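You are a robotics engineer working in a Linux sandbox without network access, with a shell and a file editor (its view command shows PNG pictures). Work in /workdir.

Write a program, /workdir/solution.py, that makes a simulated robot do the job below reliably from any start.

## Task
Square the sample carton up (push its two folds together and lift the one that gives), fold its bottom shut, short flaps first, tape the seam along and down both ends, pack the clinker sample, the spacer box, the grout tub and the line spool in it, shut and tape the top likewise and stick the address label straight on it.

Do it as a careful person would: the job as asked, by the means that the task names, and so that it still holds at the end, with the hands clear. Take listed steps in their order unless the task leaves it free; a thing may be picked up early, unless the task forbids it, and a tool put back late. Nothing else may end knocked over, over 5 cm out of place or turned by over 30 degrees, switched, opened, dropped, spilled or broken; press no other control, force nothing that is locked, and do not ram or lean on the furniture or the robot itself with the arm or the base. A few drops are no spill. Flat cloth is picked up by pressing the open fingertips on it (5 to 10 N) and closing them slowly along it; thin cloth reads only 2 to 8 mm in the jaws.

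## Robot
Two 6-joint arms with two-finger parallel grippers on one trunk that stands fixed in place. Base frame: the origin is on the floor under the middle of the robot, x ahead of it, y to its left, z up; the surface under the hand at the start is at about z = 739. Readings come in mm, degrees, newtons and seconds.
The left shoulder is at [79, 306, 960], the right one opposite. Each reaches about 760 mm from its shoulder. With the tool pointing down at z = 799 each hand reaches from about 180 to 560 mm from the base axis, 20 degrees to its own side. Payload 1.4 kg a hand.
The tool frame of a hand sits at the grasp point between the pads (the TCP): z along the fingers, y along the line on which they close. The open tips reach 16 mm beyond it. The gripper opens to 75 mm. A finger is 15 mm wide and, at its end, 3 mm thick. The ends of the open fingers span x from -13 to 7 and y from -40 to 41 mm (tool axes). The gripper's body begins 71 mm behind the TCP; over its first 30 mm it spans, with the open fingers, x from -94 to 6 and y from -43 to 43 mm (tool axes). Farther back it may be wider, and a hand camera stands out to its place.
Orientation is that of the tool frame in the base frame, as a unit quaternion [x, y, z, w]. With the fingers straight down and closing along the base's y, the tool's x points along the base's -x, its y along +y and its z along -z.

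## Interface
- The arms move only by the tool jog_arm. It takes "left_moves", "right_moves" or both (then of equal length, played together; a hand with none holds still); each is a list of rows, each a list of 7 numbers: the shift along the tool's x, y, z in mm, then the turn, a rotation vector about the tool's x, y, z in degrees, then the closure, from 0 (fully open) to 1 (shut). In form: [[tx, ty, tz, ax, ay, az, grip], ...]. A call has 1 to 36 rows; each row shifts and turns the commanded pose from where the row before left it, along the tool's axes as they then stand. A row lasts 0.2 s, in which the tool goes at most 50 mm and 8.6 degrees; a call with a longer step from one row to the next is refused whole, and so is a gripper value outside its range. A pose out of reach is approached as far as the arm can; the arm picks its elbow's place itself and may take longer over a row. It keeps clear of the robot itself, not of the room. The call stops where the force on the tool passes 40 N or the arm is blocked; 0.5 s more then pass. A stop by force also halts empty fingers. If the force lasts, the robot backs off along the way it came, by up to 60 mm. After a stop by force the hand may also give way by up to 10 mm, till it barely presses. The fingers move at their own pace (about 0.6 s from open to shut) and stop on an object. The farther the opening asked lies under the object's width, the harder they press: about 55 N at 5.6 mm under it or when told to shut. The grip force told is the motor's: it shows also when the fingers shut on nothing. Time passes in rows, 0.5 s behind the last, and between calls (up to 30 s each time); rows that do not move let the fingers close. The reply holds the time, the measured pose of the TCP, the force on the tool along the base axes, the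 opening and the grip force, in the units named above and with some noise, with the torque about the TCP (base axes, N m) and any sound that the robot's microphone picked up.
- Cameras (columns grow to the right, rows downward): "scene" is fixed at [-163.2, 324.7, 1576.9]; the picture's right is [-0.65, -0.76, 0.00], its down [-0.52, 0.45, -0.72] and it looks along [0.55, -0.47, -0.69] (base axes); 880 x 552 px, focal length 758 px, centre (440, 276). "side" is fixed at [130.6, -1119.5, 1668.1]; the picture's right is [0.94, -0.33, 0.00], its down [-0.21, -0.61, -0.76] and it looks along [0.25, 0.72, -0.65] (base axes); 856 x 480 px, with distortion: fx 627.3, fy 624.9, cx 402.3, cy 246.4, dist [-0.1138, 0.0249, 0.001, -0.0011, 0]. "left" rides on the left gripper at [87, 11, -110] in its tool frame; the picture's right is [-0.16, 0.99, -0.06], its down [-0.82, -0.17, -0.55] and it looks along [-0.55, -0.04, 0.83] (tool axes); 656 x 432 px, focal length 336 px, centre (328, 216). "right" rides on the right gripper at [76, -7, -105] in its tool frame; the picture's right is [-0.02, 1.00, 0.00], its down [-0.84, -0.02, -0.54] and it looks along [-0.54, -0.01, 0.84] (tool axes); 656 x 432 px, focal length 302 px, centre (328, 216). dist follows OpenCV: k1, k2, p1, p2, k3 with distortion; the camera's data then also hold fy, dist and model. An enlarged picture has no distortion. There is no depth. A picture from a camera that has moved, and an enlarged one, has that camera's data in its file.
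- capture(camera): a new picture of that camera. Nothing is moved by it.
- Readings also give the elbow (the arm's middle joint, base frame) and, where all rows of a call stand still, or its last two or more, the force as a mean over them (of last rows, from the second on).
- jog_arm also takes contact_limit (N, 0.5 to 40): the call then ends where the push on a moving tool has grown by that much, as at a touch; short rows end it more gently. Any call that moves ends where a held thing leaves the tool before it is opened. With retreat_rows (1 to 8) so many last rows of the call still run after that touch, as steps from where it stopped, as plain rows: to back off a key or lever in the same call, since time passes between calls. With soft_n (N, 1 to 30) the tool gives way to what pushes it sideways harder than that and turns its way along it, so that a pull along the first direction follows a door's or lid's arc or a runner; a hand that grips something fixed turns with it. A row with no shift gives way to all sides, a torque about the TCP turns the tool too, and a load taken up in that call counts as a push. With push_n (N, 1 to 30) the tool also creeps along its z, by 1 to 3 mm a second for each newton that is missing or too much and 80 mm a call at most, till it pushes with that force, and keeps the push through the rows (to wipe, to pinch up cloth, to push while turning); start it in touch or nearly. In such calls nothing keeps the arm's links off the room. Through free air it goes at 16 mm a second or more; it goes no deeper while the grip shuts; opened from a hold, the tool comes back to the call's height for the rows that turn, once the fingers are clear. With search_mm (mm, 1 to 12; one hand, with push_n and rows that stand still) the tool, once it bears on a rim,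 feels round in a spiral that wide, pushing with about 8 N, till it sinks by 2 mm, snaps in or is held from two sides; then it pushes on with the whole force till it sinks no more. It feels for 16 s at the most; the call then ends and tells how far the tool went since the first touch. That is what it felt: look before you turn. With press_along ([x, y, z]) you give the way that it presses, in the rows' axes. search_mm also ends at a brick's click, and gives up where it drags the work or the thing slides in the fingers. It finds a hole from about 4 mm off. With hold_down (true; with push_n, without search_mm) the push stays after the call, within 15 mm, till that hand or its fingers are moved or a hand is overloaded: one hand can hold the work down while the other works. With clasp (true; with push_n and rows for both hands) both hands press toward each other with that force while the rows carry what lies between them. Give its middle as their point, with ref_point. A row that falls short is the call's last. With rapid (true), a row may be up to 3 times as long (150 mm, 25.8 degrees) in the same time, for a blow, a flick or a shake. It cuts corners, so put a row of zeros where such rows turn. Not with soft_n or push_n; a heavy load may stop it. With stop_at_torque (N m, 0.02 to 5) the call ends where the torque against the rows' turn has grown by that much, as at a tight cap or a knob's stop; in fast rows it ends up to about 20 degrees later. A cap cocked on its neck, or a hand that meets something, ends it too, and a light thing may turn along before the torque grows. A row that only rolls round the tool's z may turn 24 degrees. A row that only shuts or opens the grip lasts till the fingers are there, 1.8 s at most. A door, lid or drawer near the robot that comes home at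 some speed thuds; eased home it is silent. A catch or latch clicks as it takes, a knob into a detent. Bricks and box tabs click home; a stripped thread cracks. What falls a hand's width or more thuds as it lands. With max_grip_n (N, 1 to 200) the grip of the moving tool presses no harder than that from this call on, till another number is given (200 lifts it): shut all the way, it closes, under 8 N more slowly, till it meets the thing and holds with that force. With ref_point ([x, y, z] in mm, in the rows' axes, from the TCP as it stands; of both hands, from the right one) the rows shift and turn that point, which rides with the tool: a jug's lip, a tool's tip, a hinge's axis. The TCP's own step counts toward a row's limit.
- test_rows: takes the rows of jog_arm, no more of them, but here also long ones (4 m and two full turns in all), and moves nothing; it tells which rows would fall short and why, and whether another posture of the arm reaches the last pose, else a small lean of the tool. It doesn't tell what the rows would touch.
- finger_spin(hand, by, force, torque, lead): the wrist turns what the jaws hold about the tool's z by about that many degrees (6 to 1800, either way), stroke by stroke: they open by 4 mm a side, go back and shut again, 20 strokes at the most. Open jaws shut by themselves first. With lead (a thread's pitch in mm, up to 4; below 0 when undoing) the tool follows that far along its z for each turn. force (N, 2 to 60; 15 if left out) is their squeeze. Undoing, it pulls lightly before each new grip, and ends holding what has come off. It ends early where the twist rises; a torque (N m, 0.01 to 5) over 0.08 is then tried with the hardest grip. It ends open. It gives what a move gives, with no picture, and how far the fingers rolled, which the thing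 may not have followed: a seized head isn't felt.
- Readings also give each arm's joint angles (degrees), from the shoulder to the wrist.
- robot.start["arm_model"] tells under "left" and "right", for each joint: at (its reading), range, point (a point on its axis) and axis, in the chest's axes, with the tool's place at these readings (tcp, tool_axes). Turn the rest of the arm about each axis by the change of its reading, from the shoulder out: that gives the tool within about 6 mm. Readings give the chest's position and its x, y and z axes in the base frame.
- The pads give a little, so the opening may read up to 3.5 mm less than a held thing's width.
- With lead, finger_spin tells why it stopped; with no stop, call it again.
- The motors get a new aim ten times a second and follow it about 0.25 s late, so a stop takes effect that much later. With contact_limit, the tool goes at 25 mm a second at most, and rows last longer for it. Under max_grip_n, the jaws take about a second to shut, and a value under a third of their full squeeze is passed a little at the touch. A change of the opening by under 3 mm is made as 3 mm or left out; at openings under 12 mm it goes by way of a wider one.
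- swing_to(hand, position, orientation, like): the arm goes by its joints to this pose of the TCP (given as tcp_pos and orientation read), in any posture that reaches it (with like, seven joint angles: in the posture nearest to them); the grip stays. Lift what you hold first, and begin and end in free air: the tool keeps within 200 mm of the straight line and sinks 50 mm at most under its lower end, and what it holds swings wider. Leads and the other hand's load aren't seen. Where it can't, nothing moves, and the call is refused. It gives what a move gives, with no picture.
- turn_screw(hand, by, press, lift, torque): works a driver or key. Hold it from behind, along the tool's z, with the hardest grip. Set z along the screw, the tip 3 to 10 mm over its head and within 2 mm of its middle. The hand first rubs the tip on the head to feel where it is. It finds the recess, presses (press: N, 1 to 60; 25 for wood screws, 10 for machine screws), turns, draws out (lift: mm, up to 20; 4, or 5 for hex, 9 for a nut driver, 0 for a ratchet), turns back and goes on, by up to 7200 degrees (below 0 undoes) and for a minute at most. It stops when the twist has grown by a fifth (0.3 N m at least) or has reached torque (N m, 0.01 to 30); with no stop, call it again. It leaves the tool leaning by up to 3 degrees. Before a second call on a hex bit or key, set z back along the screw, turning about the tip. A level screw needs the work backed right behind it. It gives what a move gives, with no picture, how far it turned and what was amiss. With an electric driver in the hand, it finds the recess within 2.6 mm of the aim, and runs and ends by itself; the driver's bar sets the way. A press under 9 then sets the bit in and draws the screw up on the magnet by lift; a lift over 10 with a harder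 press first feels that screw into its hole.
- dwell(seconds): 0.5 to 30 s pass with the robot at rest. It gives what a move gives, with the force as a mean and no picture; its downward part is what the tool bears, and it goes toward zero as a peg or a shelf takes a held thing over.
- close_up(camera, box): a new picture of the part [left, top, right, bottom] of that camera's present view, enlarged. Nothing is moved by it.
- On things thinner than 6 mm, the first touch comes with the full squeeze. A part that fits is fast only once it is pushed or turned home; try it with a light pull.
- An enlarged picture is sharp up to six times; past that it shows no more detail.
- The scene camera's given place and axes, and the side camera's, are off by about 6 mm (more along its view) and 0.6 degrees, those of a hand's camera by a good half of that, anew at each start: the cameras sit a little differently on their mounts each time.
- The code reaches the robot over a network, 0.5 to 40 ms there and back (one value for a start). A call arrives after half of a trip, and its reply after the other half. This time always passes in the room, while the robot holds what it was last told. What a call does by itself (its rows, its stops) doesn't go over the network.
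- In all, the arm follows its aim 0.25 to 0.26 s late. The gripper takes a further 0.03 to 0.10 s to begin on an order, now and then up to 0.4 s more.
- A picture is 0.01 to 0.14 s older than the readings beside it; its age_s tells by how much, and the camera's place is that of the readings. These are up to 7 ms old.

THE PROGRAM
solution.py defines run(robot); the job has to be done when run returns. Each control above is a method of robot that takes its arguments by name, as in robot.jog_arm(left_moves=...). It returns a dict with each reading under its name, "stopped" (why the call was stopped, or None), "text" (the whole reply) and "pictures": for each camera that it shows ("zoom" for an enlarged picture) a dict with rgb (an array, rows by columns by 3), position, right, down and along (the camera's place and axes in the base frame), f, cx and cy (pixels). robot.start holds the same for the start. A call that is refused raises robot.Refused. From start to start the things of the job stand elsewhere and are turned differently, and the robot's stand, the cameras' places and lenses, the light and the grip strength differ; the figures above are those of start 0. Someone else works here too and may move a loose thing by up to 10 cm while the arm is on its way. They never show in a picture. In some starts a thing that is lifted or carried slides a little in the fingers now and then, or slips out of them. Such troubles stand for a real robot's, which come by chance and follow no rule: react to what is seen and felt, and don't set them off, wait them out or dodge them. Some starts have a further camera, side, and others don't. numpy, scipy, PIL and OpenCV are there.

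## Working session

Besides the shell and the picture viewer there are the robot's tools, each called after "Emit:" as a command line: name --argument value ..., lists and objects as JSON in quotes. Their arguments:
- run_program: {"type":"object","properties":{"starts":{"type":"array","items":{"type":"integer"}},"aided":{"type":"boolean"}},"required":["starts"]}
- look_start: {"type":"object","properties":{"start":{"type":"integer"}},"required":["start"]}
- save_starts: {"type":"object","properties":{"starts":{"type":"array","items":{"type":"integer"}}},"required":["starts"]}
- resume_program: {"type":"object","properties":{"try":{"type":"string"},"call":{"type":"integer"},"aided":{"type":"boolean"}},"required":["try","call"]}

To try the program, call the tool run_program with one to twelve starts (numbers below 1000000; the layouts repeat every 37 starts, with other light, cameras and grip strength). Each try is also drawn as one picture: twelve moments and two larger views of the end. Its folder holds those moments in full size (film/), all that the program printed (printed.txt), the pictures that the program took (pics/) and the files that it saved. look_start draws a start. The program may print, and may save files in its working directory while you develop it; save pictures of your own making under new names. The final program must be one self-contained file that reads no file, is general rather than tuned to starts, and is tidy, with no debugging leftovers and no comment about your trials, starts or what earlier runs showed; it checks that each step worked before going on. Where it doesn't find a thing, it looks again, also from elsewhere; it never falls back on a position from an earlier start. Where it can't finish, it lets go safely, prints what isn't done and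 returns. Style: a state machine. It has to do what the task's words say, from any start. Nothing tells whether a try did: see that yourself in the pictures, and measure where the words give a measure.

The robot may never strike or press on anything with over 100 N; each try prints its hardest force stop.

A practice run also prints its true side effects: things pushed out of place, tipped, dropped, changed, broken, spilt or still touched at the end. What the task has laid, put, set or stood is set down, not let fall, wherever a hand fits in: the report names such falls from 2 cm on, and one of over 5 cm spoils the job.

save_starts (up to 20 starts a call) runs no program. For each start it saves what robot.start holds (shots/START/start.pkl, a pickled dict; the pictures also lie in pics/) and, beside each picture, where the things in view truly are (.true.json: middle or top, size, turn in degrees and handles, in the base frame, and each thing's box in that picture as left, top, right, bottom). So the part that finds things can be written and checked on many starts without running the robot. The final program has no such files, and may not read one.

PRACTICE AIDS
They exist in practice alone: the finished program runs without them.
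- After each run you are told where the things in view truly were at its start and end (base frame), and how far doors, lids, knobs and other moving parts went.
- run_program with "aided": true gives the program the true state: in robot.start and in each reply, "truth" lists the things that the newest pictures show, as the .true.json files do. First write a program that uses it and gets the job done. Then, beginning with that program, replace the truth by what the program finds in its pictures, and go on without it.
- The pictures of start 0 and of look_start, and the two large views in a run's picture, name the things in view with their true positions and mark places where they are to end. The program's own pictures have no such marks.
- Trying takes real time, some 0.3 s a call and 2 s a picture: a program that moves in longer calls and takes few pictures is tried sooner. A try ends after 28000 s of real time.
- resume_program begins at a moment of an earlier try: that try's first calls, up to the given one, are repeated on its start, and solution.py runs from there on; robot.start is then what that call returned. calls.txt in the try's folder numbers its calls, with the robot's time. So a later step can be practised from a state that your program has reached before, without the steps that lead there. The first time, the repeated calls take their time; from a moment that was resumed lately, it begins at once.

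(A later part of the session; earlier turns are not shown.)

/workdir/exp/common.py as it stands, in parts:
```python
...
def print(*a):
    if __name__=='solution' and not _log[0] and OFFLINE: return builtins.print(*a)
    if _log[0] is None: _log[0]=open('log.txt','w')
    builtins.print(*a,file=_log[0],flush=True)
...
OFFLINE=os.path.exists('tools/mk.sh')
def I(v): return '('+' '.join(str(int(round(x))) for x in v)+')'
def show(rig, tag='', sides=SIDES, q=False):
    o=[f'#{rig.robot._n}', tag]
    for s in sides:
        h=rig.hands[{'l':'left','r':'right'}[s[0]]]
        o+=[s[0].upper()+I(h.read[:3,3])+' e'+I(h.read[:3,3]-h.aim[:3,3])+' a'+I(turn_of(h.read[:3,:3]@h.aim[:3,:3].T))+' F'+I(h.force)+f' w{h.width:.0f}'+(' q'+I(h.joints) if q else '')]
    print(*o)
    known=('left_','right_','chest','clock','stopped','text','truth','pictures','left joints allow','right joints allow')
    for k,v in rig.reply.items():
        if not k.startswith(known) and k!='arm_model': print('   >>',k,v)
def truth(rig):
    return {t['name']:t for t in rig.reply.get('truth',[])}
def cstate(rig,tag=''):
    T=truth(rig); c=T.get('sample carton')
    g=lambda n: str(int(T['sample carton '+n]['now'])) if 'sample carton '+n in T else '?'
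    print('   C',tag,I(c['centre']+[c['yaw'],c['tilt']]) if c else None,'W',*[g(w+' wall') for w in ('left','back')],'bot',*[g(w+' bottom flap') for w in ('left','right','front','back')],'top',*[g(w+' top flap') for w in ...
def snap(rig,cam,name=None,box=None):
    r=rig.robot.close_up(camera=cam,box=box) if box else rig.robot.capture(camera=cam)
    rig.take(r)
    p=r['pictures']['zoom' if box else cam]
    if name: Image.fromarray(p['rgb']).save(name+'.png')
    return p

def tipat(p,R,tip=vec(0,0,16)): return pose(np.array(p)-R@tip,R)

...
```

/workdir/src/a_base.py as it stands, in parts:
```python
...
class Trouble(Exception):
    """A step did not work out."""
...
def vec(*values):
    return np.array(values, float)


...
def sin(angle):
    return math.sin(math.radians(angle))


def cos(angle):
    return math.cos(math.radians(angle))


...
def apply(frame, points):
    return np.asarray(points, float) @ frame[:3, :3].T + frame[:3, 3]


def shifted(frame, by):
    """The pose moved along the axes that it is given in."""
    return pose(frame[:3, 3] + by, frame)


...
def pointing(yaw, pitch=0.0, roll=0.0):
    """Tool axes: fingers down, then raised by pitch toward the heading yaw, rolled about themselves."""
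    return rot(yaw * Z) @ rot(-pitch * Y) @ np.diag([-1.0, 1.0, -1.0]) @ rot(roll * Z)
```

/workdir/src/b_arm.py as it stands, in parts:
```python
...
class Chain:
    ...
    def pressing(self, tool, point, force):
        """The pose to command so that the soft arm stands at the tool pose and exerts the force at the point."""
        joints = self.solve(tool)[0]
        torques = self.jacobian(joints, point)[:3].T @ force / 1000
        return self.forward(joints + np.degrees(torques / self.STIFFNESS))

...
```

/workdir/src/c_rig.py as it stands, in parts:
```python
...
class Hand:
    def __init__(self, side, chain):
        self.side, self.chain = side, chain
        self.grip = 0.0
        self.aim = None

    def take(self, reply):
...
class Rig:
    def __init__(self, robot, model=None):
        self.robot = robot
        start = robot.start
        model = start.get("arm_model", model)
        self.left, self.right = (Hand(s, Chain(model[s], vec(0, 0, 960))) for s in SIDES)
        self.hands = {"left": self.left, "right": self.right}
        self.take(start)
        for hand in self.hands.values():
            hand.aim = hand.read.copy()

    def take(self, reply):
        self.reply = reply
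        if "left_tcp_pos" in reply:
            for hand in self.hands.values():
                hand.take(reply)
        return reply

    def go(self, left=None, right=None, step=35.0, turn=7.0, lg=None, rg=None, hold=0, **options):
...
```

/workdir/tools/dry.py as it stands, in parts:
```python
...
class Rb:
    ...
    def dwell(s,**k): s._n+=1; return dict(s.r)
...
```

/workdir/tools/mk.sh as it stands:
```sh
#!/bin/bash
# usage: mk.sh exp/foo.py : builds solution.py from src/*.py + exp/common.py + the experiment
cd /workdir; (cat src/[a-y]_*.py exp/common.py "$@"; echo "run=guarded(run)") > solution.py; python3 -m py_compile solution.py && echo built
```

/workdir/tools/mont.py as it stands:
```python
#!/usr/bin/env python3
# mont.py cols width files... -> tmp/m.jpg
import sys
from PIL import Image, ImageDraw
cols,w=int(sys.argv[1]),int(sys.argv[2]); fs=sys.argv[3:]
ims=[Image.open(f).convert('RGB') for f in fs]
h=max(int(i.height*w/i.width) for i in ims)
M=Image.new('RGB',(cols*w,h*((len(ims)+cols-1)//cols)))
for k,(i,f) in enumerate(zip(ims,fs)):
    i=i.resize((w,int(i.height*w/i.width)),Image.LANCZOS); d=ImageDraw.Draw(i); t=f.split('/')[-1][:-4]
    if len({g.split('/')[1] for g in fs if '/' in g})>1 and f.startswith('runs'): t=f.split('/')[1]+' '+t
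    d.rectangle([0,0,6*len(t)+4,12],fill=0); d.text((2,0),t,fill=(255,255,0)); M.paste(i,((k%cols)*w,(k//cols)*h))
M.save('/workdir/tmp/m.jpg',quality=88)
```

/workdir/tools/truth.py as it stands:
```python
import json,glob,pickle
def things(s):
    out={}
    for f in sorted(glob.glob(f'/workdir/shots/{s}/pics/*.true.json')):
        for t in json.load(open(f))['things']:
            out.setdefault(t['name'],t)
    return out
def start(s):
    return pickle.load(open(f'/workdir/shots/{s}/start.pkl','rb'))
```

```bash
cd /workdir; d=$(ls -d runs/* | tail -1); cat $d/log.txt;  tools/mont.py 4 400 $d/[lrc]*.png
```

```text
h 0 1.320633012419762 1.4052950037785195
touch L [-129.3   -0.1] (-15 17) R [255.9  -0.7] (1 0) W 2.0 0
f5 L [-130.2    0.4] (-4 4) R [251.   -1.1] (4 0) W 2.0 0
f10 L [-129.1    1.2] (-11 6) R [249.2  -1.3] (9 1) W 2.0 0
f16 L [-127.7    1.8] (-16 8) R [246.9   0.6] (15 0) W 2.0 0
f22 L [-126.6    2.6] (-21 6) R [244.9   6.1] (21 0) W 2.0 1
f28 L [-125.     3.2] (-26 7) R [242.3  13.9] (26 2) W 7.3 0
```

View /workdir/tmp/m.jpg

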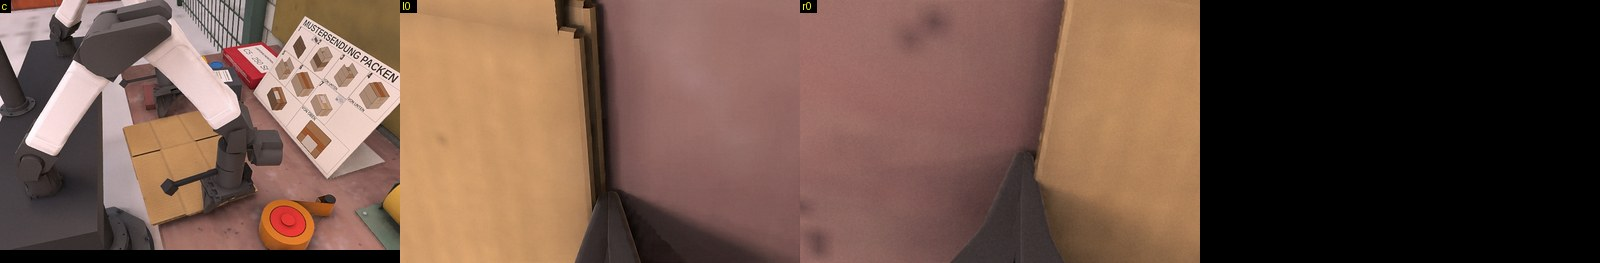

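```bash
cd /workdir
cat > exp/sq.py <<'E'
tip=vec(-3,0,16)
def wall(rig):
    T=truth(rig)
    for n in ('left','right'):
        if f'sample carton {n} wall' in T: return T[f'sample carton {n} wall']['now']
    return 180-T.get('sample carton back wall',{}).get('now',178)
def lying(rig):
    c=truth(rig)['sample carton inside']; yaw=c['yaw']; er=vec(cos(yaw),sin(yaw),0); return np.array(c['top'])-83.5*Z+44.5*np.cross(Z,er),yaw,er
def square(rig,tops):
    robot=rig.robot; R=rig.right; L=rig.left
    C,yaw,er=lying(rig)
    def lp(a,z,f=0,fz=0,t=30): p=C+er*a+z*Z; return L.chain.pressing(tipat(p,pointing(yaw,t,-90),tip),p,f*er+fz*Z)
    def rp(a,z,f=0,fz=0,t=0): p=C+er*a+z*Z; return R.chain.pressing(tipat(p,pointing(yaw,-t,-90),tip),p,-f*er+fz*Z)
    def at(H): d=apply(H.read,tip)-C; return d@er,d[2]
    def rep(t): print(t,'L',np.array(at(L))-[0,zl],I([L.force@er,L.force[2]]),'R',np.array(at(R))-[0,zr],I([R.force@er,R.force[2]]),'W',wall(rig),truth(rig).get('sample carton',{}).get('tilt'))
    rig.go(left=lp(-118,100),right=rp(285,100),lg=1,rg=1)
    rig.go(left=lp(-118,20),right=rp(285,20))
    rig.go(left=lp(-118,-3),right=rp(285,-3),hold=2,step=8)
    zl=at(L)[1]; zr=at(R)[1]; al=at(L)[0]
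    rig.go(left=lp(al,zl,0,-2),right=rp(al+380,zr+1),hold=2,step=5); ar=al+383
    rig.go(left=[lp(al,zl,f,-3-f*.2) for f in (5,10,16,22,28,32)],right=[rp(ar,zr+max(0,f-10)*.8,f) for f in (5,10,16,22,28,32)],step=8); rep('push')
    rig.go(left=[lp(al,zl,f,-3-f*.2) for f in (20,10,5)],right=[rp(ar-d,zr+z,f) for f,z,d in ((20,28,2),(10,36,4),(5,45,8))],step=8); rep('ease')
    for top in tops:
        for a in [a for a in (30,45,60,75,90,100,110,120,130,140,150,160) if a<=top and a>wall(rig)-20]:
            rig.go(left=lp(al,zl,0,-2,t=min(65,max(30,a-55))),right=rp(al+226+160*cos(a)+(15*cos(a-90) if 0 else 0)+max(0,-20/math.tan(math.radians(a))),160*sin(a)-18,0,t=min(25,a/2)),step=10)
        rep(f'a{a}'); snap(rig,'scene',f'a{top}')
        rig.go(right=[rp(al+240+160*cos(b),160*sin(b)-18,t=25) for b in range(top,29,-10)],step=15); rep('back')
        rig.take(robot.dwell(seconds=5)); rep('wait')
    rig.go(left=lp(al-40,120),right=rp(290,100))
E
cat > exp/e5.py <<'E'
def run(robot):
    rig=Rig(robot); square(rig,(90,110,130)); snap(rig,'scene','c')
E
tools/mk.sh exp/sq.py exp/e5.py; python3 tools/dry.py 4 | tail -1
```

```text
built
dry ok
```

Emit:
run_program --starts '[4]' --aided true

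```text
start 4: the program ran to its end; ended at 79 s after 38 calls; force stops 0; side effects: none; picture: runs/014_start4/film.png
truly, at the start (base frame, mm): sample carton middle [358.0, -124.0, 737.0], turned -82.0 degrees; clinker sample middle [323.0, 127.0, 747.0], turned -91.0 degrees; sample carton inside top [314.0, -130.0, 818.0], turned -82.0 degrees; spacer box middle [471.0, 233.0, 753.0], turned 93.0 degrees; grout tub middle [590.0, 248.0, 753.0], turned -60.0 degrees; line spool middle [436.0, 146.0, 752.0], turned -93.0 degrees; address label middle [537.0, 104.0, 810.0], turned -95.0 degrees; sample carton left bottom flap middle [268.0, -107.0, 743.0], turned to 0.0 degrees (shut 90.0, open 0.0); sample carton left wall middle [354.0, -94.0, 743.0], turned to 2.0 degrees (shut 90.0, open 0.0); sample carton front bottom flap middle [268.0, -137.0, 737.0], turned to 0.0 degrees (shut 90.0, open 0.0); sample carton left top flap middle [441.0, -82.0, 743.0], turned to 0.0 degrees (shut 90.0, open 0.0); sample carton front top flap middle [449.0, -112.0, 737.0], turned to 0.0 degrees (shut 90.0, open 0.0); sample carton back bottom flap middle [290.0, -295.0, 746.0], turned to 0.0 degrees (shut 90.0, open 0.0); sample carton back wall middle [380.0, -283.0, 746.0], turned to 178.0 degrees (shut 90.0, open 0.0); sample carton right bottom flap middle [298.0, -325.0, 739.0], turned to -0.0 degrees (shut 90.0, open 0.0); sample carton right wall middle [385.0, -313.0, 739.0], turned to 2.0 degrees (shut 90.0, open 0.0)
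truly, at the end (base frame, mm): sample carton middle [360.0, -133.0, 737.0], turned -84.0 degrees; clinker sample middle [328.0, 121.0, 747.0], turned -92.0 degrees; sample carton inside top [316.0, -138.0, 818.0], turned -84.0 degrees; spacer box middle [471.0, 233.0, 753.0], turned 93.0 degrees; grout tub middle [590.0, 248.0, 753.0], turned -60.0 degrees; line spool middle [436.0, 146.0, 752.0], turned -93.0 degrees; address label middle [537.0, 104.0, 810.0], turned -95.0 degrees; sample carton right wall middle [380.0, -322.0, 739.0], turned to 2.0 degrees (shut 90.0, open 0.0); sample carton back wall middle [377.0, -292.0, 746.0], turned to 178.0 degrees (shut 90.0, open 0.0); sample carton right top flap middle [467.0, -313.0, 739.0], turned to 0.0 degrees (shut 90.0, open 0.0); sample carton right bottom flap middle [293.0, -331.0, 739.0], turned to -0.0 degrees (shut 90.0, open 0.0); sample carton back top flap middle [468.0, -282.0, 746.0], turned to 0.1 degrees (shut 90.0, open 0.0); sample carton back bottom flap middle [286.0, -302.0, 746.0], turned to 0.1 degrees (shut 90.0, open 0.0); red tape gun middle [517.0, -490.0, 764.0], turned 43.0 degrees; sample carton left wall middle [357.0, -103.0, 743.0], turned to 2.0 degrees (shut 90.0, open 0.0); sample carton left bottom flap middle [270.0, -113.0, 743.0], turned to 0.1 degrees (shut 90.0, open 0.0)
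truly, parts that move: sample carton left bottom flap turns from 90 (shut) to 0 (open) degrees: 0 at the start, 0 to 0.1 on the way, 0.1 at the end; sample carton left wall turns from 90 (shut) to 0 (open) degrees: 2 at the start, 2 to 2 on the way, 2 at the end; sample carton front bottom flap turns from 90 (shut) to 0 (open) degrees: 0 at the start, 0 to 0 on the way, 0 at the end; sample carton left top flap turns from 90 (shut) to 0 (open) degrees: 0 at the start, 0 to 0.1 on the way, 0.1 at the end; sample carton front top flap turns from 90 (shut) to 0 (open) degrees: 0 at the start, 0 to 0.1 on the way, 0.1 at the end; sample carton back bottom flap turns from 90 (shut) to 0 (open) degrees: 0 at the start, 0 to 0.1 on the way, 0.1 at the end; sample carton back wall turns from 90 (shut) to 0 (open) degrees: 178 at the start, 178 to 178 on the way, 178 at the end; sample carton right bottom flap turns from 90 (shut) to 0 (open) degrees: -0 at the start, -0 to -0 on the way, -0 at the end
```

```bash
cd /workdir; d=$(ls -d runs/* | tail -1); cat $d/log.txt;  tools/mont.py 4 400 $d/[ac]*.png
```

```text
STOPPED stopped in row 25 (right hand): the arm was blocked; the commanded pose is now the measured one
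push L [-117.7    0.7] (-1 0) R [266.8  21.6] (1 0) W 2.0 0
ease L [-92.5   8.2] (1 0) R [217.3  44.1] (0 -1) W 2.0 0
a90 L [-111.4   -0.1] (2 2) R [105.7 150.8] (0 0) W 2.0 0
back L [-111.7    0. ] (0 1) R [249.5  63.2] (-2 1) W 2.0 0
wait L [-111.7    0. ] (0 1) R [249.3  63.5] (0 0) W 2.0 0
a110 L [-110.2   10.6] (-4 7) R [ 57.9 143.4] (1 0) W 2.0 0
back L [-110.1   10.6] (-3 8) R [248.1  63.9] (-1 0) W 2.0 0
wait L [-110.1   10.6] (-2 8) R [248.  64.] (-1 0) W 2.0 0
a130 L [-104.5   33.4] (-4 15) R [ 17.2 123.6] (0 1) W 2.0 0
back L [-104.4   33.5] (-3 13) R [248.1  65.2] (0 0) W 2.0 0
wait L [-104.2   33.5] (-3 14) R [248.1  65.3] (-1 0) W 2.0 0
```

View /workdir/tmp/m.jpg

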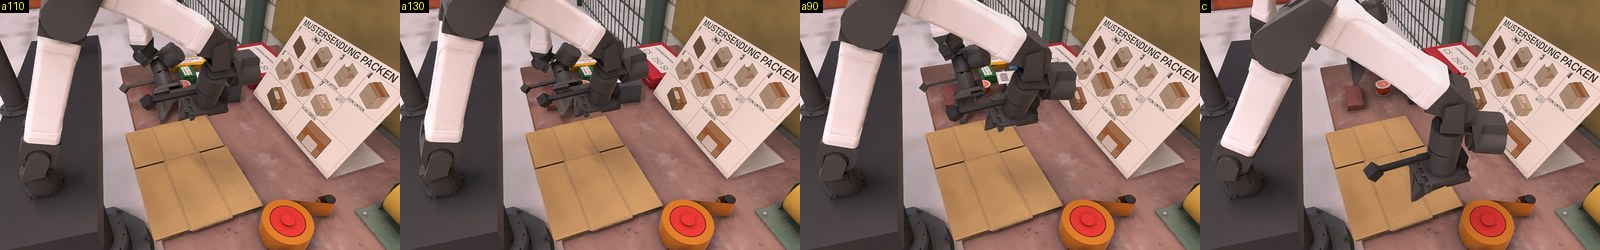

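```bash
cd /workdir; python3 - <<'E'
s=open('exp/sq.py').read()
a=s.index("    rig.go(left=[lp(al,zl,f,-3-f*.2) for f in (5"); b=s.index("    rig.go(left=[lp(al,zl,f,-3-f*.2) for f in (20")
s=s[:a]+"""    for f in (10,17,24,30):
        rig.go(left=lp(al,zl,f,-3-f*.2),right=rp(ar,zr+max(0,f-10)*.9,f),step=8); rep('push')
"""+s[b:]
s=s.replace("min(65,max(30,a-55))","min(48,max(30,a-55))")
open('exp/sq.py','w').write(s)
E
tools/mk.sh exp/sq.py exp/e5.py; python3 tools/dry.py 4 | tail -1
```

```text
built
dry ok
```

Emit:
run_program --starts '[4]' --aided true

```text
start 4: the program ran to its end; ended at 78 s after 41 calls; force stops 0; side effects: none; picture: runs/015_start4/film.png
truly, at the start (base frame, mm): sample carton middle [358.0, -124.0, 737.0], turned -82.0 degrees; clinker sample middle [323.0, 127.0, 747.0], turned -91.0 degrees; sample carton inside top [314.0, -130.0, 818.0], turned -82.0 degrees; spacer box middle [471.0, 233.0, 753.0], turned 93.0 degrees; grout tub middle [590.0, 248.0, 753.0], turned -60.0 degrees; line spool middle [436.0, 146.0, 752.0], turned -93.0 degrees; address label middle [537.0, 104.0, 810.0], turned -95.0 degrees; sample carton left bottom flap middle [268.0, -107.0, 743.0], turned to 0.0 degrees (shut 90.0, open 0.0); sample carton left wall middle [354.0, -94.0, 743.0], turned to 2.0 degrees (shut 90.0, open 0.0); sample carton front bottom flap middle [268.0, -137.0, 737.0], turned to 0.0 degrees (shut 90.0, open 0.0); sample carton left top flap middle [441.0, -82.0, 743.0], turned to 0.0 degrees (shut 90.0, open 0.0); sample carton front top flap middle [449.0, -112.0, 737.0], turned to 0.0 degrees (shut 90.0, open 0.0); sample carton back bottom flap middle [290.0, -295.0, 746.0], turned to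 0.0 degrees (shut 90.0, open 0.0); sample carton back wall middle [380.0, -283.0, 746.0], turned to 178.0 degrees (shut 90.0, open 0.0); sample carton right bottom flap middle [298.0, -325.0, 739.0], turned to -0.0 degrees (shut 90.0, open 0.0); sample carton right wall middle [385.0, -313.0, 739.0], turned to 2.0 degrees (shut 90.0, open 0.0)
truly, at the end (base frame, mm): sample carton middle [355.0, -121.0, 737.0], turned -85.0 degrees; clinker sample middle [323.0, 127.0, 747.0], turned -91.0 degrees; sample carton inside top [311.0, -125.0, 818.0], turned -85.0 degrees; spacer box middle [471.0, 233.0, 753.0], turned 93.0 degrees; grout tub middle [590.0, 248.0, 753.0], turned -60.0 degrees; line spool middle [436.0, 146.0, 752.0], turned -93.0 degrees; address label middle [537.0, 104.0, 810.0], turned -95.0 degrees; sample carton left wall middle [348.0, -33.0, 816.0], turned to 72.6 degrees (shut 90.0, open 0.0); sample carton left bottom flap middle [261.0, -41.0, 816.0], turned to 0.0 degrees (shut 90.0, open 0.0); sample carton left top flap middle [435.0, -27.0, 815.0], turned to 1.3 degrees (shut 90.0, open 0.0); sample carton right wall middle [367.0, -256.0, 814.0], turned to 72.6 degrees (shut 90.0, open 0.0); red tape gun middle [517.0, -490.0, 764.0], turned 43.0 degrees; sample carton right top flap middle [454.0, -249.0, 814.0], turned to -0.0 degrees (shut 90.0, open 0.0); sample carton right bottom flap middle [280.0, -264.0, 814.0], turned to -0.0 degrees (shut 90.0, open 0.0); sample carton back wall middle [359.0, -168.0, 893.0], turned to 107.4 degrees (shut 90.0, open 0.0); sample carton front bottom flap middle [264.0, -129.0, 737.0], turned to 0.4 degrees (shut 90.0, open 0.0)
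truly, parts that move: sample carton left bottom flap turns from 90 (shut) to 0 (open) degrees: 0 at the start, 0 to 0 on the way, 0 at the end; sample carton left wall turns from 90 (shut) to 0 (open) degrees: 2 at the start, 2 to 133.5 on the way, 72.6 at the end; sample carton front bottom flap turns from 90 (shut) to 0 (open) degrees: 0 at the start, 0 to 0.4 on the way, 0.4 at the end; sample carton left top flap turns from 90 (shut) to 0 (open) degrees: 0 at the start, 0 to 3.6 on the way, 1.3 at the end; sample carton front top flap turns from 90 (shut) to 0 (open) degrees: 0 at the start, 0 to 0.5 on the way, 0.5 at the end; sample carton back bottom flap turns from 90 (shut) to 0 (open) degrees: 0 at the start, 0 to 0 on the way, 0 at the end; sample carton back wall turns from 90 (shut) to 0 (open) degrees: 178 at the start, 46.5 to 178 on the way, 107.4 at the end; sample carton right bottom flap turns from 90 (shut) to 0 (open) degrees: -0 at the start, -0 to -0 on the way, -0 at the end
```

```bash
cd /workdir; d=$(ls -d runs/* | tail -1); cat $d/log.txt;  tools/mont.py 4 400 $d/[ac]*.png
```

```text
push L [-115.     0.8] (-11 5) R [263.1   0.7] (10 0) W 2.0 0
push L [-114.1    2. ] (-15 4) R [260.3   1.9] (17 -1) W 2.0 0
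push L [-112.2    2.7] (-23 7) R [257.2  12.8] (22 1) W 6.8 0
push L [-110.9    3.4] (-29 8) R [253.8  21.4] (28 5) W 10.0 0
ease L [-116.4    0.6] (-4 2) R [259.9  44.4] (6 -1) W 9.0 4
a90 L [-121.3   -0.1] (-1 3) R [118.3 139.3] (2 0) W 81.8 2
back L [-121.3   -0.2] (-1 3) R [259.2  64.1] (-1 0) W 24.4 0
wait L [-121.3   -0.2] (-1 3) R [259.1  64.2] (-1 0) W 24.4 0
a110 L [-121.5   -0.4] (-2 4) R [ 69.  130.4] (2 1) W 105.1 1
back L [-121.4   -0.3] (-1 4) R [259.   64.3] (0 1) W 40.9 0
wait L [-121.4   -0.3] (-2 3) R [258.9  64.4] (-1 0) W 40.9 0
a130 L [-121.9   -0.4] (-2 0) R [ 37.5 105.9] (4 2) W 133.5 5
back L [-121.9   -0.4] (-1 2) R [259.5  64.5] (0 0) W 72.6 0
wait L [-121.9   -0.4] (-1 2) R [259.3  64.6] (-1 0) W 72.6 0
```

View /workdir/tmp/m.jpg

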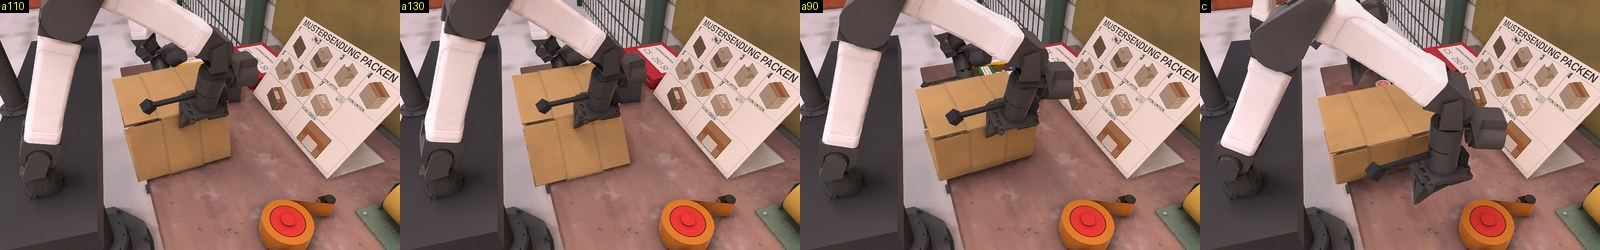

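```bash
cd /workdir; python3 - <<'E'
s=open('exp/sq.py').read()
a=s.index("    for top in tops:")
s=s[:a]+"""    def arc(a,r,t): return rp(al+234+r*cos(a)+4*sin(a),zr+4+r*sin(a)-4*cos(a),0,t=t)
    A=(30,45,60,75)
    rig.go(left=[lp(al,zl,0,-2) for a in A],right=[rp(al+226+160*cos(a),160*sin(a)-18,0,t=min(15,a/3)) for a in A],step=12)
    A=(90,105,120)
    rig.go(left=[lp(al,zl,0,-2,t=min(48,a-60)) for a in A],right=[arc(a,140,20) for a in A],step=12); rep('a120')
    rig.go(right=arc(120,132,20),step=5); rep('down')
    rig.go(left=[lp(al-40,zl+20,t=48),lp(al-130,zl+100,t=40),lp(al-160,zl+170,t=30)]); rep('leftaway')
    rig.go(right=[arc(a,135,20) for a in (130,140,tops)],step=10); rep('over'); snap(rig,'scene','a0')
    rig.go(right=[arc(a,140,20) for a in range(tops,60,-10)],step=10); rep('back')
    rig.go(right=rp(220,150,t=10))
"""
open('exp/sq.py','w').write(s)
E
cat > exp/e5.py <<'E'
def run(robot):
    rig=Rig(robot); square(rig,148); cstate(rig)
    C,yaw,er=lying(rig); et=np.cross(Z,er); R=rig.right
    H=C+110*er-46.5*et+110*Z
    def fp(a,r=55): return tipat(H+r*(-et*cos(a)-er*sin(a))+6*(er*cos(a)-et*sin(a)),pointing(yaw+180-max(30,min(a+10,80)),70,90),tip)
    rig.go(right=shifted(fp(-30),er*60))
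    for top in (45,90,120,150):
        rig.go(right=[fp(a) for a in range(-30,top+1,15)],step=15,hold=2); show(rig,f'f{top}','r'); cstate(rig)
        if top>100: snap(rig,'scene',f'b{top}')
        rig.go(right=[fp(a) for a in range(top,-31,-15)],step=15); cstate(rig)
    rig.take(robot.dwell(seconds=20)); cstate(rig)
    snap(rig,'scene','c')
E
tools/mk.sh exp/sq.py exp/e5.py; python3 tools/dry.py 4 | tail -1
```

```text
built
back L [-278.  170.] (-1 0) R [172.2 132.3] (1 0) W 2.0 0Traceback (most recent call last):
  File "/workdir/tools/dry.py", line 27, in <module>
    S.run(Rb(int(sys.argv[1]))); print('dry ok')
    ~~~~~^^^^^^^^^^^^^^^^^^^^^^
  File "/workdir/solution.py", line 305, in run
    try: f(robot)
         ~^^^^^^^
  File "/workdir/solution.py", line 350, in run
    rig.go(right=[fp(a) for a in range(-30,top+1,15)],step=15,hold=2); show(rig,f'f{top}','r'); cstate(rig)
    ~~~~~~^^^^^^^^^^^^^^^^^^^^^^^^^^^^^^^^^^^^^^^^^^^^^^^^^^^^^^^^^^^
  File "/workdir/solution.py", line 238, in go
    raise Trouble(f"the {s} hand cannot reach {tool[:3, 3].round()} {joints.round()} {spare:.1f}")
solution.Trouble: the right hand cannot reach [ 267. -219.  850.] [-25.  19. 180. -64.  29.  49.] -5.1
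```

```bash
cd /workdir; cat > exp/e5.py <<'E'
def run(robot):
    rig=Rig(robot); square(rig,148); cstate(rig)
    C,yaw,er=lying(rig); et=np.cross(Z,er); R=rig.right; L=rig.left
    H=C-50.5*et+164*Z
    def fp(a,r=55): return tipat(H+r*(-et*cos(a)-Z*sin(a))+6*(Z*cos(a)-et*sin(a))+40*er,pointing(yaw+100,max(0,min(a*.5,60)),-90),tip)
    rig.go(right=shifted(fp(-30),er*160),left=tipat(C-70*er+20*et+210*Z,pointing(yaw+20,45,-90),tip))
    rig.go(right=fp(-30),left=tipat(C-70*er+20*et+160*Z,pointing(yaw+20,45,-90),tip)); cstate(rig)
    for top in (45,90,120,150):
        rig.go(right=[fp(a) for a in range(-30,top+1,15)],step=15,hold=2); show(rig,f'f{top}'); cstate(rig)
        if top>100: snap(rig,'scene',f'b{top}')
        rig.go(right=[fp(a) for a in range(top,-31,-15)],step=15); cstate(rig)
    rig.take(robot.dwell(seconds=20)); cstate(rig)
    snap(rig,'scene','c')
E
tools/mk.sh exp/sq.py exp/e5.py; python3 tools/dry.py 4 2>&1| tail -1
```

```text
built
dry ok
```

Emit:
run_program --starts '[4]' --aided true

```text
start 4: the program ran to its end; ended at 95 s after 31 calls; force stops 0; side effects: none; picture: runs/016_start4/film.png
truly, at the start (base frame, mm): sample carton middle [358.0, -124.0, 737.0], turned -82.0 degrees; clinker sample middle [323.0, 127.0, 747.0], turned -91.0 degrees; sample carton inside top [314.0, -130.0, 818.0], turned -82.0 degrees; spacer box middle [471.0, 233.0, 753.0], turned 93.0 degrees; grout tub middle [590.0, 248.0, 753.0], turned -60.0 degrees; line spool middle [436.0, 146.0, 752.0], turned -93.0 degrees; address label middle [537.0, 104.0, 810.0], turned -95.0 degrees; sample carton left bottom flap middle [268.0, -107.0, 743.0], turned to 0.0 degrees (shut 90.0, open 0.0); sample carton left wall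 middle [354.0, -94.0, 743.0], turned to 2.0 degrees (shut 90.0, open 0.0); sample carton front bottom flap middle [268.0, -137.0, 737.0], turned to 0.0 degrees (shut 90.0, open 0.0); sample carton left top flap middle [441.0, -82.0, 743.0], turned to 0.0 degrees (shut 90.0, open 0.0); sample carton front top flap middle [449.0, -112.0, 737.0], turned to 0.0 degrees (shut 90.0, open 0.0); sample carton back bottom flap middle [290.0, -295.0, 746.0], turned to 0.0 degrees (shut 90.0, open 0.0); sample carton back wall middle [380.0, -283.0, 746.0], turned to 178.0 degrees (shut 90.0, open 0.0); sample carton right bottom flap middle [298.0, -325.0, 739.0], turned to -0.0 degrees (shut 90.0, open 0.0); sample carton right wall middle [385.0, -313.0, 739.0], turned to 2.0 degrees (shut 90.0, open 0.0)
truly, at the end (base frame, mm): sample carton middle [351.0, -27.0, 737.0], turned -85.0 degrees; clinker sample middle [321.0, 144.0, 747.0], turned -86.0 degrees; sample carton inside top [307.0, -31.0, 818.0], turned -85.0 degrees; spacer box middle [471.0, 233.0, 753.0], turned 93.0 degrees; grout tub middle [590.0, 248.0, 753.0], turned -60.0 degrees; line spool middle [436.0, 146.0, 752.0], turned -93.0 degrees; address label middle [537.0, 104.0, 810.0], turned -95.0 degrees; sample carton left wall middle [347.0, 21.0, 789.0], turned to 37.6 degrees (shut 90.0, open 0.0); sample carton back bottom flap middle [271.0, -161.0, 838.0], turned to 0.2 degrees (shut 90.0, open 0.0); sample carton left top flap middle [434.0, 28.0, 789.0], turned to 0.0 degrees (shut 90.0, open 0.0); sample carton left bottom flap middle [260.0, 13.0, 789.0], turned to 0.0 degrees (shut 90.0, open 0.0); sample carton back wall middle [362.0, -153.0, 838.0], turned to 142.4 degrees (shut 90.0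, open 0.0); sample carton right bottom flap middle [279.0, -208.0, 786.0], turned to -0.0 degrees (shut 90.0, open 0.0); sample carton front top flap middle [442.0, -19.0, 737.0], turned to 0.3 degrees (shut 90.0, open 0.0); sample carton front bottom flap middle [260.0, -35.0, 737.0], turned to 0.2 degrees (shut 90.0, open 0.0); sample carton right wall middle [366.0, -201.0, 786.0], turned to 37.6 degrees (shut 90.0, open 0.0)
truly, parts that move: sample carton left bottom flap turns from 90 (shut) to 0 (open) degrees: 0 at the start, 0 to 0 on the way, 0 at the end; sample carton left wall turns from 90 (shut) to 0 (open) degrees: 2 at the start, 2 to 110.9 on the way, 37.6 at the end; sample carton front bottom flap turns from 90 (shut) to 0 (open) degrees: 0 at the start, 0 to 0.2 on the way, 0.2 at the end; sample carton left top flap turns from 90 (shut) to 0 (open) degrees: 0 at the start, 0 to 0 on the way, 0 at the end; sample carton front top flap turns from 90 (shut) to 0 (open) degrees: 0 at the start, 0 to 0.3 on the way, 0.3 at the end; sample carton back bottom flap turns from 90 (shut) to 0 (open) degrees: 0 at the start, 0 to 0.2 on the way, 0.2 at the end; sample carton back wall turns from 90 (shut) to 0 (open) degrees: 178 at the start, 69.1 to 178 on the way, 142.4 at the end; sample carton right bottom flap turns from 90 (shut) to 0 (open) degrees: -0 at the start, -0 to -0 on the way, -0 at the end
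```

```bash
cd /workdir; d=$(ls -d runs/* | tail -1); tail -n +5 $d/log.txt;  tools/mont.py 4 400 $d/[abc]*.png
```

```text
ease L [-116.6    0.5] (-5 4) R [259.8  43.6] (5 0) W 8.5 4
a120 L [-122.2   -0. ] (-3 4) R [ 57.6 127.7] (2 0) W 110.1 1
down L [-122.2   -0. ] (-3 4) R [ 59.6 122.4] (1 1) W 110.9 1
leftaway L [-275.5  168.6] (0 -1) R [ 58.3 120.6] (1 0) W 82.2 0
over L [-275.5  168.7] (0 -1) R [13.7 80.9] (2 1) W 99.8 0
back L [-275.5  168.7] (0 0) R [173.9 132.9] (-1 -1) W 46.9 0
   C  (347 -29 737 -84 0) W 46 133 bot 0 0 ? 0 top 0 0 ? 0
   C  (347 -29 737 -84 0) W 46 133 bot 0 0 0 0 top 0 ? 0 0
#21 f45 L(351 51 908) e(0 0 3) a(0 0 0) F(0 0 0) w0 R(254 -83 878) e(1 0 0) a(0 0 0) F(1 1 0) w0
   C  (347 -29 737 -84 0) W 46 133 bot 0 0 0 0 top 0 ? ? 0
   C  (347 -29 737 -84 0) W 46 133 bot 0 0 0 0 top 0 ? 0 0
#23 f90 L(351 51 908) e(0 0 3) a(0 0 0) F(0 0 1) w0 R(285 -82 856) e(1 -1 1) a(0 0 0) F(0 0 1) w0
   C  (351 -27 737 -85 0) W 38 141 bot 0 0 0 0 top 0 ? ? 0
   C  (351 -27 737 -85 0) W 38 141 bot 0 0 0 0 top 0 ? 0 ?
#25 f120 L(351 51 908) e(0 0 3) a(0 0 0) F(0 0 1) w0 R(310 -77 856) e(1 1 0) a(0 0 0) F(0 0 0) w0
   C  (351 -27 737 -85 0) W 38 141 bot 0 0 0 0 top 0 ? ? 0
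   C  (351 -27 737 -85 0) W 37 142 bot 0 0 0 0 top 0 ? 0 ?
#28 f150 L(351 51 908) e(0 0 3) a(0 0 0) F(0 0 0) w0 R(332 -77 871) e(0 -1 -3) a(0 0 0) F(0 0 -1) w0
   C  (351 -27 737 -85 0) W 37 142 bot 0 0 0 0 top 0 ? ? 0
   C  (351 -27 737 -85 0) W 37 142 bot 0 0 0 0 top 0 ? 0 ?
   C  (351 -27 737 -85 0) W 37 142 bot 0 0 0 0 top 0 ? 0 ?
```

View /workdir/tmp/m.jpg

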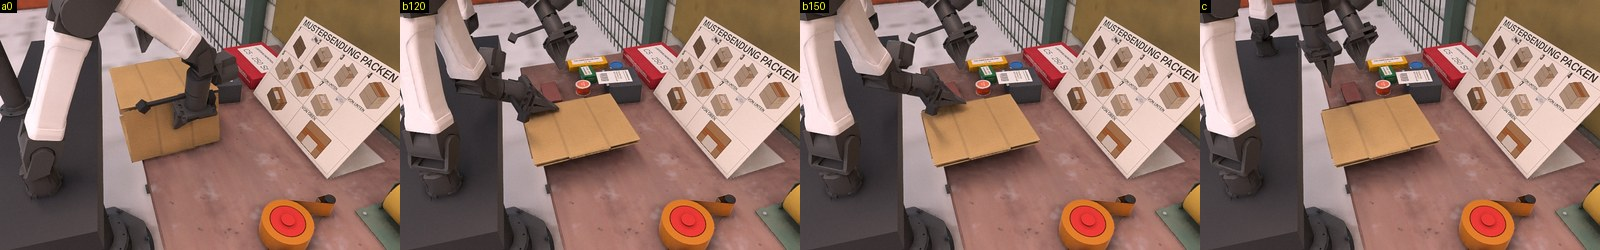

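```bash
cd /workdir; python3 - <<'E'
import sys; sys.path.insert(0,'tools'); import truth
m=truth.start(0)['arm_model']
open('exp/common.py','a').write('MODEL='+repr(m)+'\n')
s=open('src/c_rig.py').read().replace('def __init__(self, robot, model=None)','def __init__(self, robot)').replace('start.get("arm_model", model)','start["arm_model"]')
open('src/c_rig.py','w').write(s)
s=open('exp/common.py').read().replace("        try: f(robot)","        robot.start.setdefault('arm_model',MODEL)\n        try: f(robot)")
open('exp/common.py','w').write(s)
s=open('exp/e5.py').read().replace("square(rig,148); ","snap(rig,'scene'); ")
s=s.replace("left=tipat(C-70*er+20*et+210*Z","left=tipat(C-23*er+20*et+210*Z").replace("    rig.go(right=fp(-30),left=tipat(C-70*er+20*et+160*Z,pointing(yaw+20,45,-90),tip)); cstate(rig)",
"    rig.go(left=[tipat(C-a*er+20*et+z*Z,pointing(yaw+20,45,-90),tip) for a,z in ((23,160),(28,152),(76,154))],step=8); cstate(rig)\n    rig.go(right=fp(-30))")
open('exp/e5.py','w').write(s)
E
tools/mk.sh exp/sq.py exp/e5.py; python3 tools/dry.py 4 2>&1| tail -1
```

```text
built
dry ok
```

Emit:
resume_program --try "015_start4" --call 41 --aided true

```text
start 4: the program ran to its end; ended at 140 s after 16 calls; force stops 0; side effects: none; picture: runs/017_start4/film.png
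truly, at the start (base frame, mm): sample carton middle [358.0, -124.0, 737.0], turned -82.0 degrees; clinker sample middle [323.0, 127.0, 747.0], turned -91.0 degrees; sample carton inside top [314.0, -130.0, 818.0], turned -82.0 degrees; spacer box middle [471.0, 233.0, 753.0], turned 93.0 degrees; grout tub middle [590.0, 248.0, 753.0], turned -60.0 degrees; line spool middle [436.0, 146.0, 752.0], turned -93.0 degrees; address label middle [537.0, 104.0, 810.0], turned -95.0 degrees; sample carton left bottom flap middle [268.0, -107.0, 743.0], turned to 0.0 degrees (shut 90.0, open 0.0); sample carton left wall middle [354.0, -94.0, 743.0], turned to 2.0 degrees (shut 90.0, open 0.0); sample carton front bottom flap middle [268.0, -137.0, 737.0], turned to 0.0 degrees (shut 90.0, open 0.0); sample carton left top flap middle [441.0, -82.0, 743.0], turned to 0.0 degrees (shut 90.0, open 0.0); sample carton front top flap middle [449.0, -112.0, 737.0], turned to 0.0 degrees (shut 90.0, open 0.0); sample carton back bottom flap middle [290.0, -295.0, 746.0], turned to 0.0 degrees (shut 90.0, open 0.0); sample carton back wall middle [380.0, -283.0, 746.0], turned to 178.0 degrees (shut 90.0, open 0.0); sample carton right bottom flap middle [298.0, -325.0, 739.0], turned to -0.0 degrees (shut 90.0, open 0.0); sample carton right wall middle [385.0, -313.0, 739.0], turned to 2.0 degrees (shut 90.0, open 0.0)
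truly, at the end (base frame, mm): sample carton middle [385.0, -103.0, 737.0], turned -86.0 degrees; clinker sample middle [323.0, 127.0, 747.0], turned -91.0 degrees; sample carton inside top [341.0, -106.0, 818.0], turned -86.0 degrees; spacer box middle [471.0, 233.0, 753.0], turned 93.0 degrees; grout tub middle [590.0, 248.0, 753.0], turned -60.0 degrees; line spool middle [436.0, 146.0, 752.0], turned -93.0 degrees; address label middle [537.0, 104.0, 810.0], turned -95.0 degrees; sample carton back bottom flap middle [301.0, -205.0, 868.0], turned to 0.4 degrees (shut 90.0, open 0.0); sample carton left wall middle [381.0, -40.0, 804.0], turned to 52.9 degrees (shut 90.0, open 0.0); sample carton left bottom flap middle [294.0, -46.0, 804.0], turned to 0.0 degrees (shut 90.0, open 0.0); sample carton left top flap middle [468.0, -34.0, 803.0], turned to 1.3 degrees (shut 90.0, open 0.0); sample carton back wall middle [392.0, -199.0, 868.0], turned to 127.1 degrees (shut 90.0, open 0.0); sample carton right bottom flap middle [309.0, -268.0, 801.0], turned to -0.0 degrees (shut 90.0, open 0.0); sample carton front bottom flap middle [294.0, -109.0, 737.0], turned to 0.4 degrees (shut 90.0, open 0.0); sample carton back top flap middle [483.0, -193.0, 869.0], turned to -1.0 degrees (shut 90.0, open 0.0); sample carton front top flap middle [476.0, -96.0, 737.0], turned to 0.6 degrees (shut 90.0, open 0.0)
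truly, parts that move: sample carton left bottom flap turns from 90 (shut) to 0 (open) degrees: 0 at the start, 0 to 0 on the way, 0 at the end; sample carton left wall turns from 90 (shut) to 0 (open) degrees: 2 at the start, 2 to 133.5 on the way, 52.9 at the end; sample carton front bottom flap turns from 90 (shut) to 0 (open) degrees: 0 at the start, 0 to 0.4 on the way, 0.4 at the end; sample carton left top flap turns from 90 (shut) to 0 (open) degrees: 0 at the start, 0 to 3.6 on the way, 1.3 at the end; sample carton front top flap turns from 90 (shut) to 0 (open) degrees: 0 at the start, 0 to 0.6 on the way, 0.6 at the end; sample carton back bottom flap turns from 90 (shut) to 0 (open) degrees: 0 at the start, 0 to 0.6 on the way, 0.4 at the end; sample carton back wall turns from 90 (shut) to 0 (open) degrees: 178 at the start, 46.5 to 178 on the way, 127.1 at the end; sample carton right bottom flap turns from 90 (shut) to 0 (open) degrees: -0 at the start, -0 to -0 on the way, -0 at the end
```

```bash
cd /workdir; d=$(ls -d runs/* | tail -1); cat $d/log.txt;  tools/mont.py 3 400 $d/[abc]*.png
```

```text
   C  (355 -121 737 -85 0) W 72 107 bot 0 0 0 ? top 1 0 ? ?
   C  (355 -108 737 -85 0) W 58 122 bot 0 0 ? 0 top 1 ? 0 -1
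#6 f45 L(363 -37 900) e(2 -2 1) a(0 -1 0) F(0 -1 -1) w75 R(262 -173 879) e(2 1 1) a(0 0 0) F(1 0 0) w75
   C  (355 -108 737 -85 0) W 58 122 bot 0 0 0 0 top 1 ? ? -1
   C  (355 -108 737 -85 0) W 58 122 bot 0 0 ? 0 top 1 ? 0 -1
#8 f90 L(363 -37 900) e(2 -2 1) a(0 -1 0) F(0 0 0) w75 R(295 -171 857) e(2 0 2) a(0 0 0) F(0 0 0) w75
   C  (364 -102 737 -85 0) W 54 125 bot 0 0 0 0 top 1 ? ? -1
   C  (364 -102 737 -85 0) W 53 126 bot 0 0 0 0 top 1 ? 0 -1
#10 f120 L(363 -37 900) e(2 -2 1) a(0 -1 0) F(1 -1 0) w75 R(321 -170 857) e(3 0 1) a(0 0 0) F(0 1 1) w75
   C  (373 -101 737 -87 0) W 51 128 bot 0 0 0 0 top 1 ? ? -1
   C  (373 -101 737 -87 0) W 51 128 bot 0 0 0 0 top 1 ? 0 -1
#13 f150 L(363 -37 900) e(2 -2 1) a(0 -1 0) F(0 -1 0) w75 R(340 -168 873) e(0 0 -1) a(-1 0 0) F(-1 0 -1) w75
   C  (384 -103 737 -86 1) W 52 127 bot 0 0 0 0 top 1 ? ? -1
   C  (385 -103 737 -86 0) W 52 127 bot 0 0 0 0 top 1 ? 0 -1
   C  (385 -103 737 -86 0) W 52 127 bot 0 0 0 0 top 1 ? 0 -1
```

View /workdir/tmp/m.jpg

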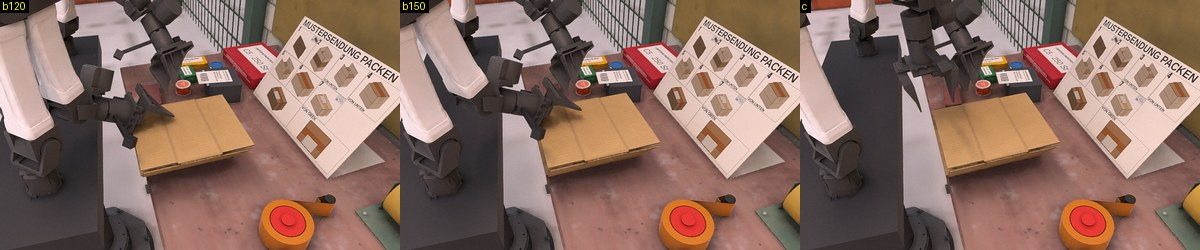

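```bash
cd /workdir
python3 - <<'E'
s=open('src/c_rig.py').read().replace("            hand.aim = hand.read.copy()\n\n    def take","            hand.aim = hand.read.copy()\n            hand.grip = 0.0 if hand.width > 70 else 1.0\n\n    def take")
open('src/c_rig.py','w').write(s)
s=open('exp/sq.py').read()
a=s.index("def square")
s=s[:a]+"""WEDGE=vec(-17,0,12)
def square(rig,top):
    robot=rig.robot; R=rig.right; L=rig.left
    C,yaw,er=lying(rig)
    def lp(a,z,f=0,fz=0,t=30): p=C+er*a+z*Z; return L.chain.pressing(tipat(p,pointing(yaw,t,-90),tip),p,f*er+fz*Z)
    def rp(a,z,f=0,fz=0,t=20): p=C+er*a+z*Z; return R.chain.pressing(tipat(p,pointing(yaw+180,t,0),WEDGE),p,-f*er+fz*Z)
    def at(H): d=apply(H.read,tip if H is L else WEDGE)-C; return d@er,d[2]
    def rep(t): print(rig.robot._n,t,'L',np.array(at(L)),I([L.force@er,L.force[2]]),'R',np.array(at(R)),I([R.force@er,R.force[2]]),'W',wall(rig),truth(rig).get('sample carton',{}).get('tilt'),I([(lying(rig)[0]-C)@er]))
    rig.go(left=lp(-118,100),right=rp(285,100),lg=1,rg=0)
    rig.go(left=lp(-118,20),right=rp(285,30))
    rig.go(left=lp(-118,-3),right=rp(285,6),hold=2,step=8); rep('down')
    zl=at(L)[1]; zr=at(R)[1]; al=at(L)[0]
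    rig.go(left=lp(al,zl,0,-2),right=rp(al+378,zr+1),hold=2,step=5); ar=al+380; rep('in')
    for f in (10,17,24,30):
        rig.go(left=lp(al,zl,f,-3-f*.2),right=rp(ar,zr+max(0,f-10)*.9,f),step=8); rep('push')
    if wall(rig)<4 and not OFFLINE: snap(rig,'scene','a0'); raise Trouble('flat')
    S=((24,35,4),(16,50,8),(8,65,15))
    rig.go(left=[lp(al,zl,f,-3-f*.2) for f,z,d in S],right=[rp(ar-d,zr+z,f) for f,z,d in S],step=8); rep('ease')
    arc=lambda a,fz=0,t=15: rp(al+224+160*cos(a),8+160*sin(a),0,fz,t)
    A=(45,60,75,90)
    rig.go(left=[lp(al,zl,0,-2,t=max(30,a-50)) for a in A],right=[arc(a,-a/15) for a in A],step=12); rep('a90')
    rig.go(left=[lp(al-40,zl+30,t=40),lp(al-90,zl+120,t=40)]); rep('leftaway')
    rig.go(right=[arc(100,-8),arc(112,-8,10)],step=10); rep('112')
    rig.go(right=rp(al+224+160*cos(112),8+160*sin(top)+4,0,-2,0),step=10); rep('over'); snap(rig,'scene','a0')
    rig.go(right=[rp(al+224+160*(cos(112)-cos(top)+cos(a)),12+160*sin(a),0,0,0) for a in range(top,85,-10)],step=10); rep('back')
    rig.go(right=shifted(R.aim,20*Z+20*er)); rep('free')
"""
open('exp/sq.py','w').write(s)
E
cat > exp/e5.py <<'E'
def run(robot):
    rig=Rig(robot); square(rig,148); cstate(rig)
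    C,yaw,er=lying(rig); et=np.cross(Z,er); R=rig.right; L=rig.left
    p=C+er*114+168*Z; T=tipat(p,pointing(yaw+180,15,0),vec(-28,0,2))
    rig.go(right=[shifted(T,25*er),T,R.chain.pressing(T,p,-15*Z)],step=10); cstate(rig)
    H=C-110*er-46.5*et+90*Z
    def fp(a,r=55): return tipat(H+r*(-et*cos(a)+er*sin(a))+6*(-er*cos(a)-et*sin(a)),pointing(yaw+max(30,min(a,80)),70,0),tip)
    rig.go(left=shifted(fp(-30),-er*60))
    for top in (45,90,120,150):
        rig.go(left=[fp(a) for a in range(-30,top+1,15)],step=15,hold=2); show(rig,f'f{top}','l'); cstate(rig)
        if top>100: snap(rig,'scene',f'b{top}')
        rig.go(left=[fp(a) for a in range(top,-31,-15)],step=15); cstate(rig)
    rig.take(robot.dwell(seconds=20)); cstate(rig)
    snap(rig,'left','c')
E
tools/mk.sh exp/sq.py exp/e5.py; python3 tools/dry.py 4 2>&1| tail -1
```

```text
built
solution.Trouble: the right hand cannot reach [ 401. -426.  840.] [ -22.   31.   97.   62.   73. -122.] -4.0
```

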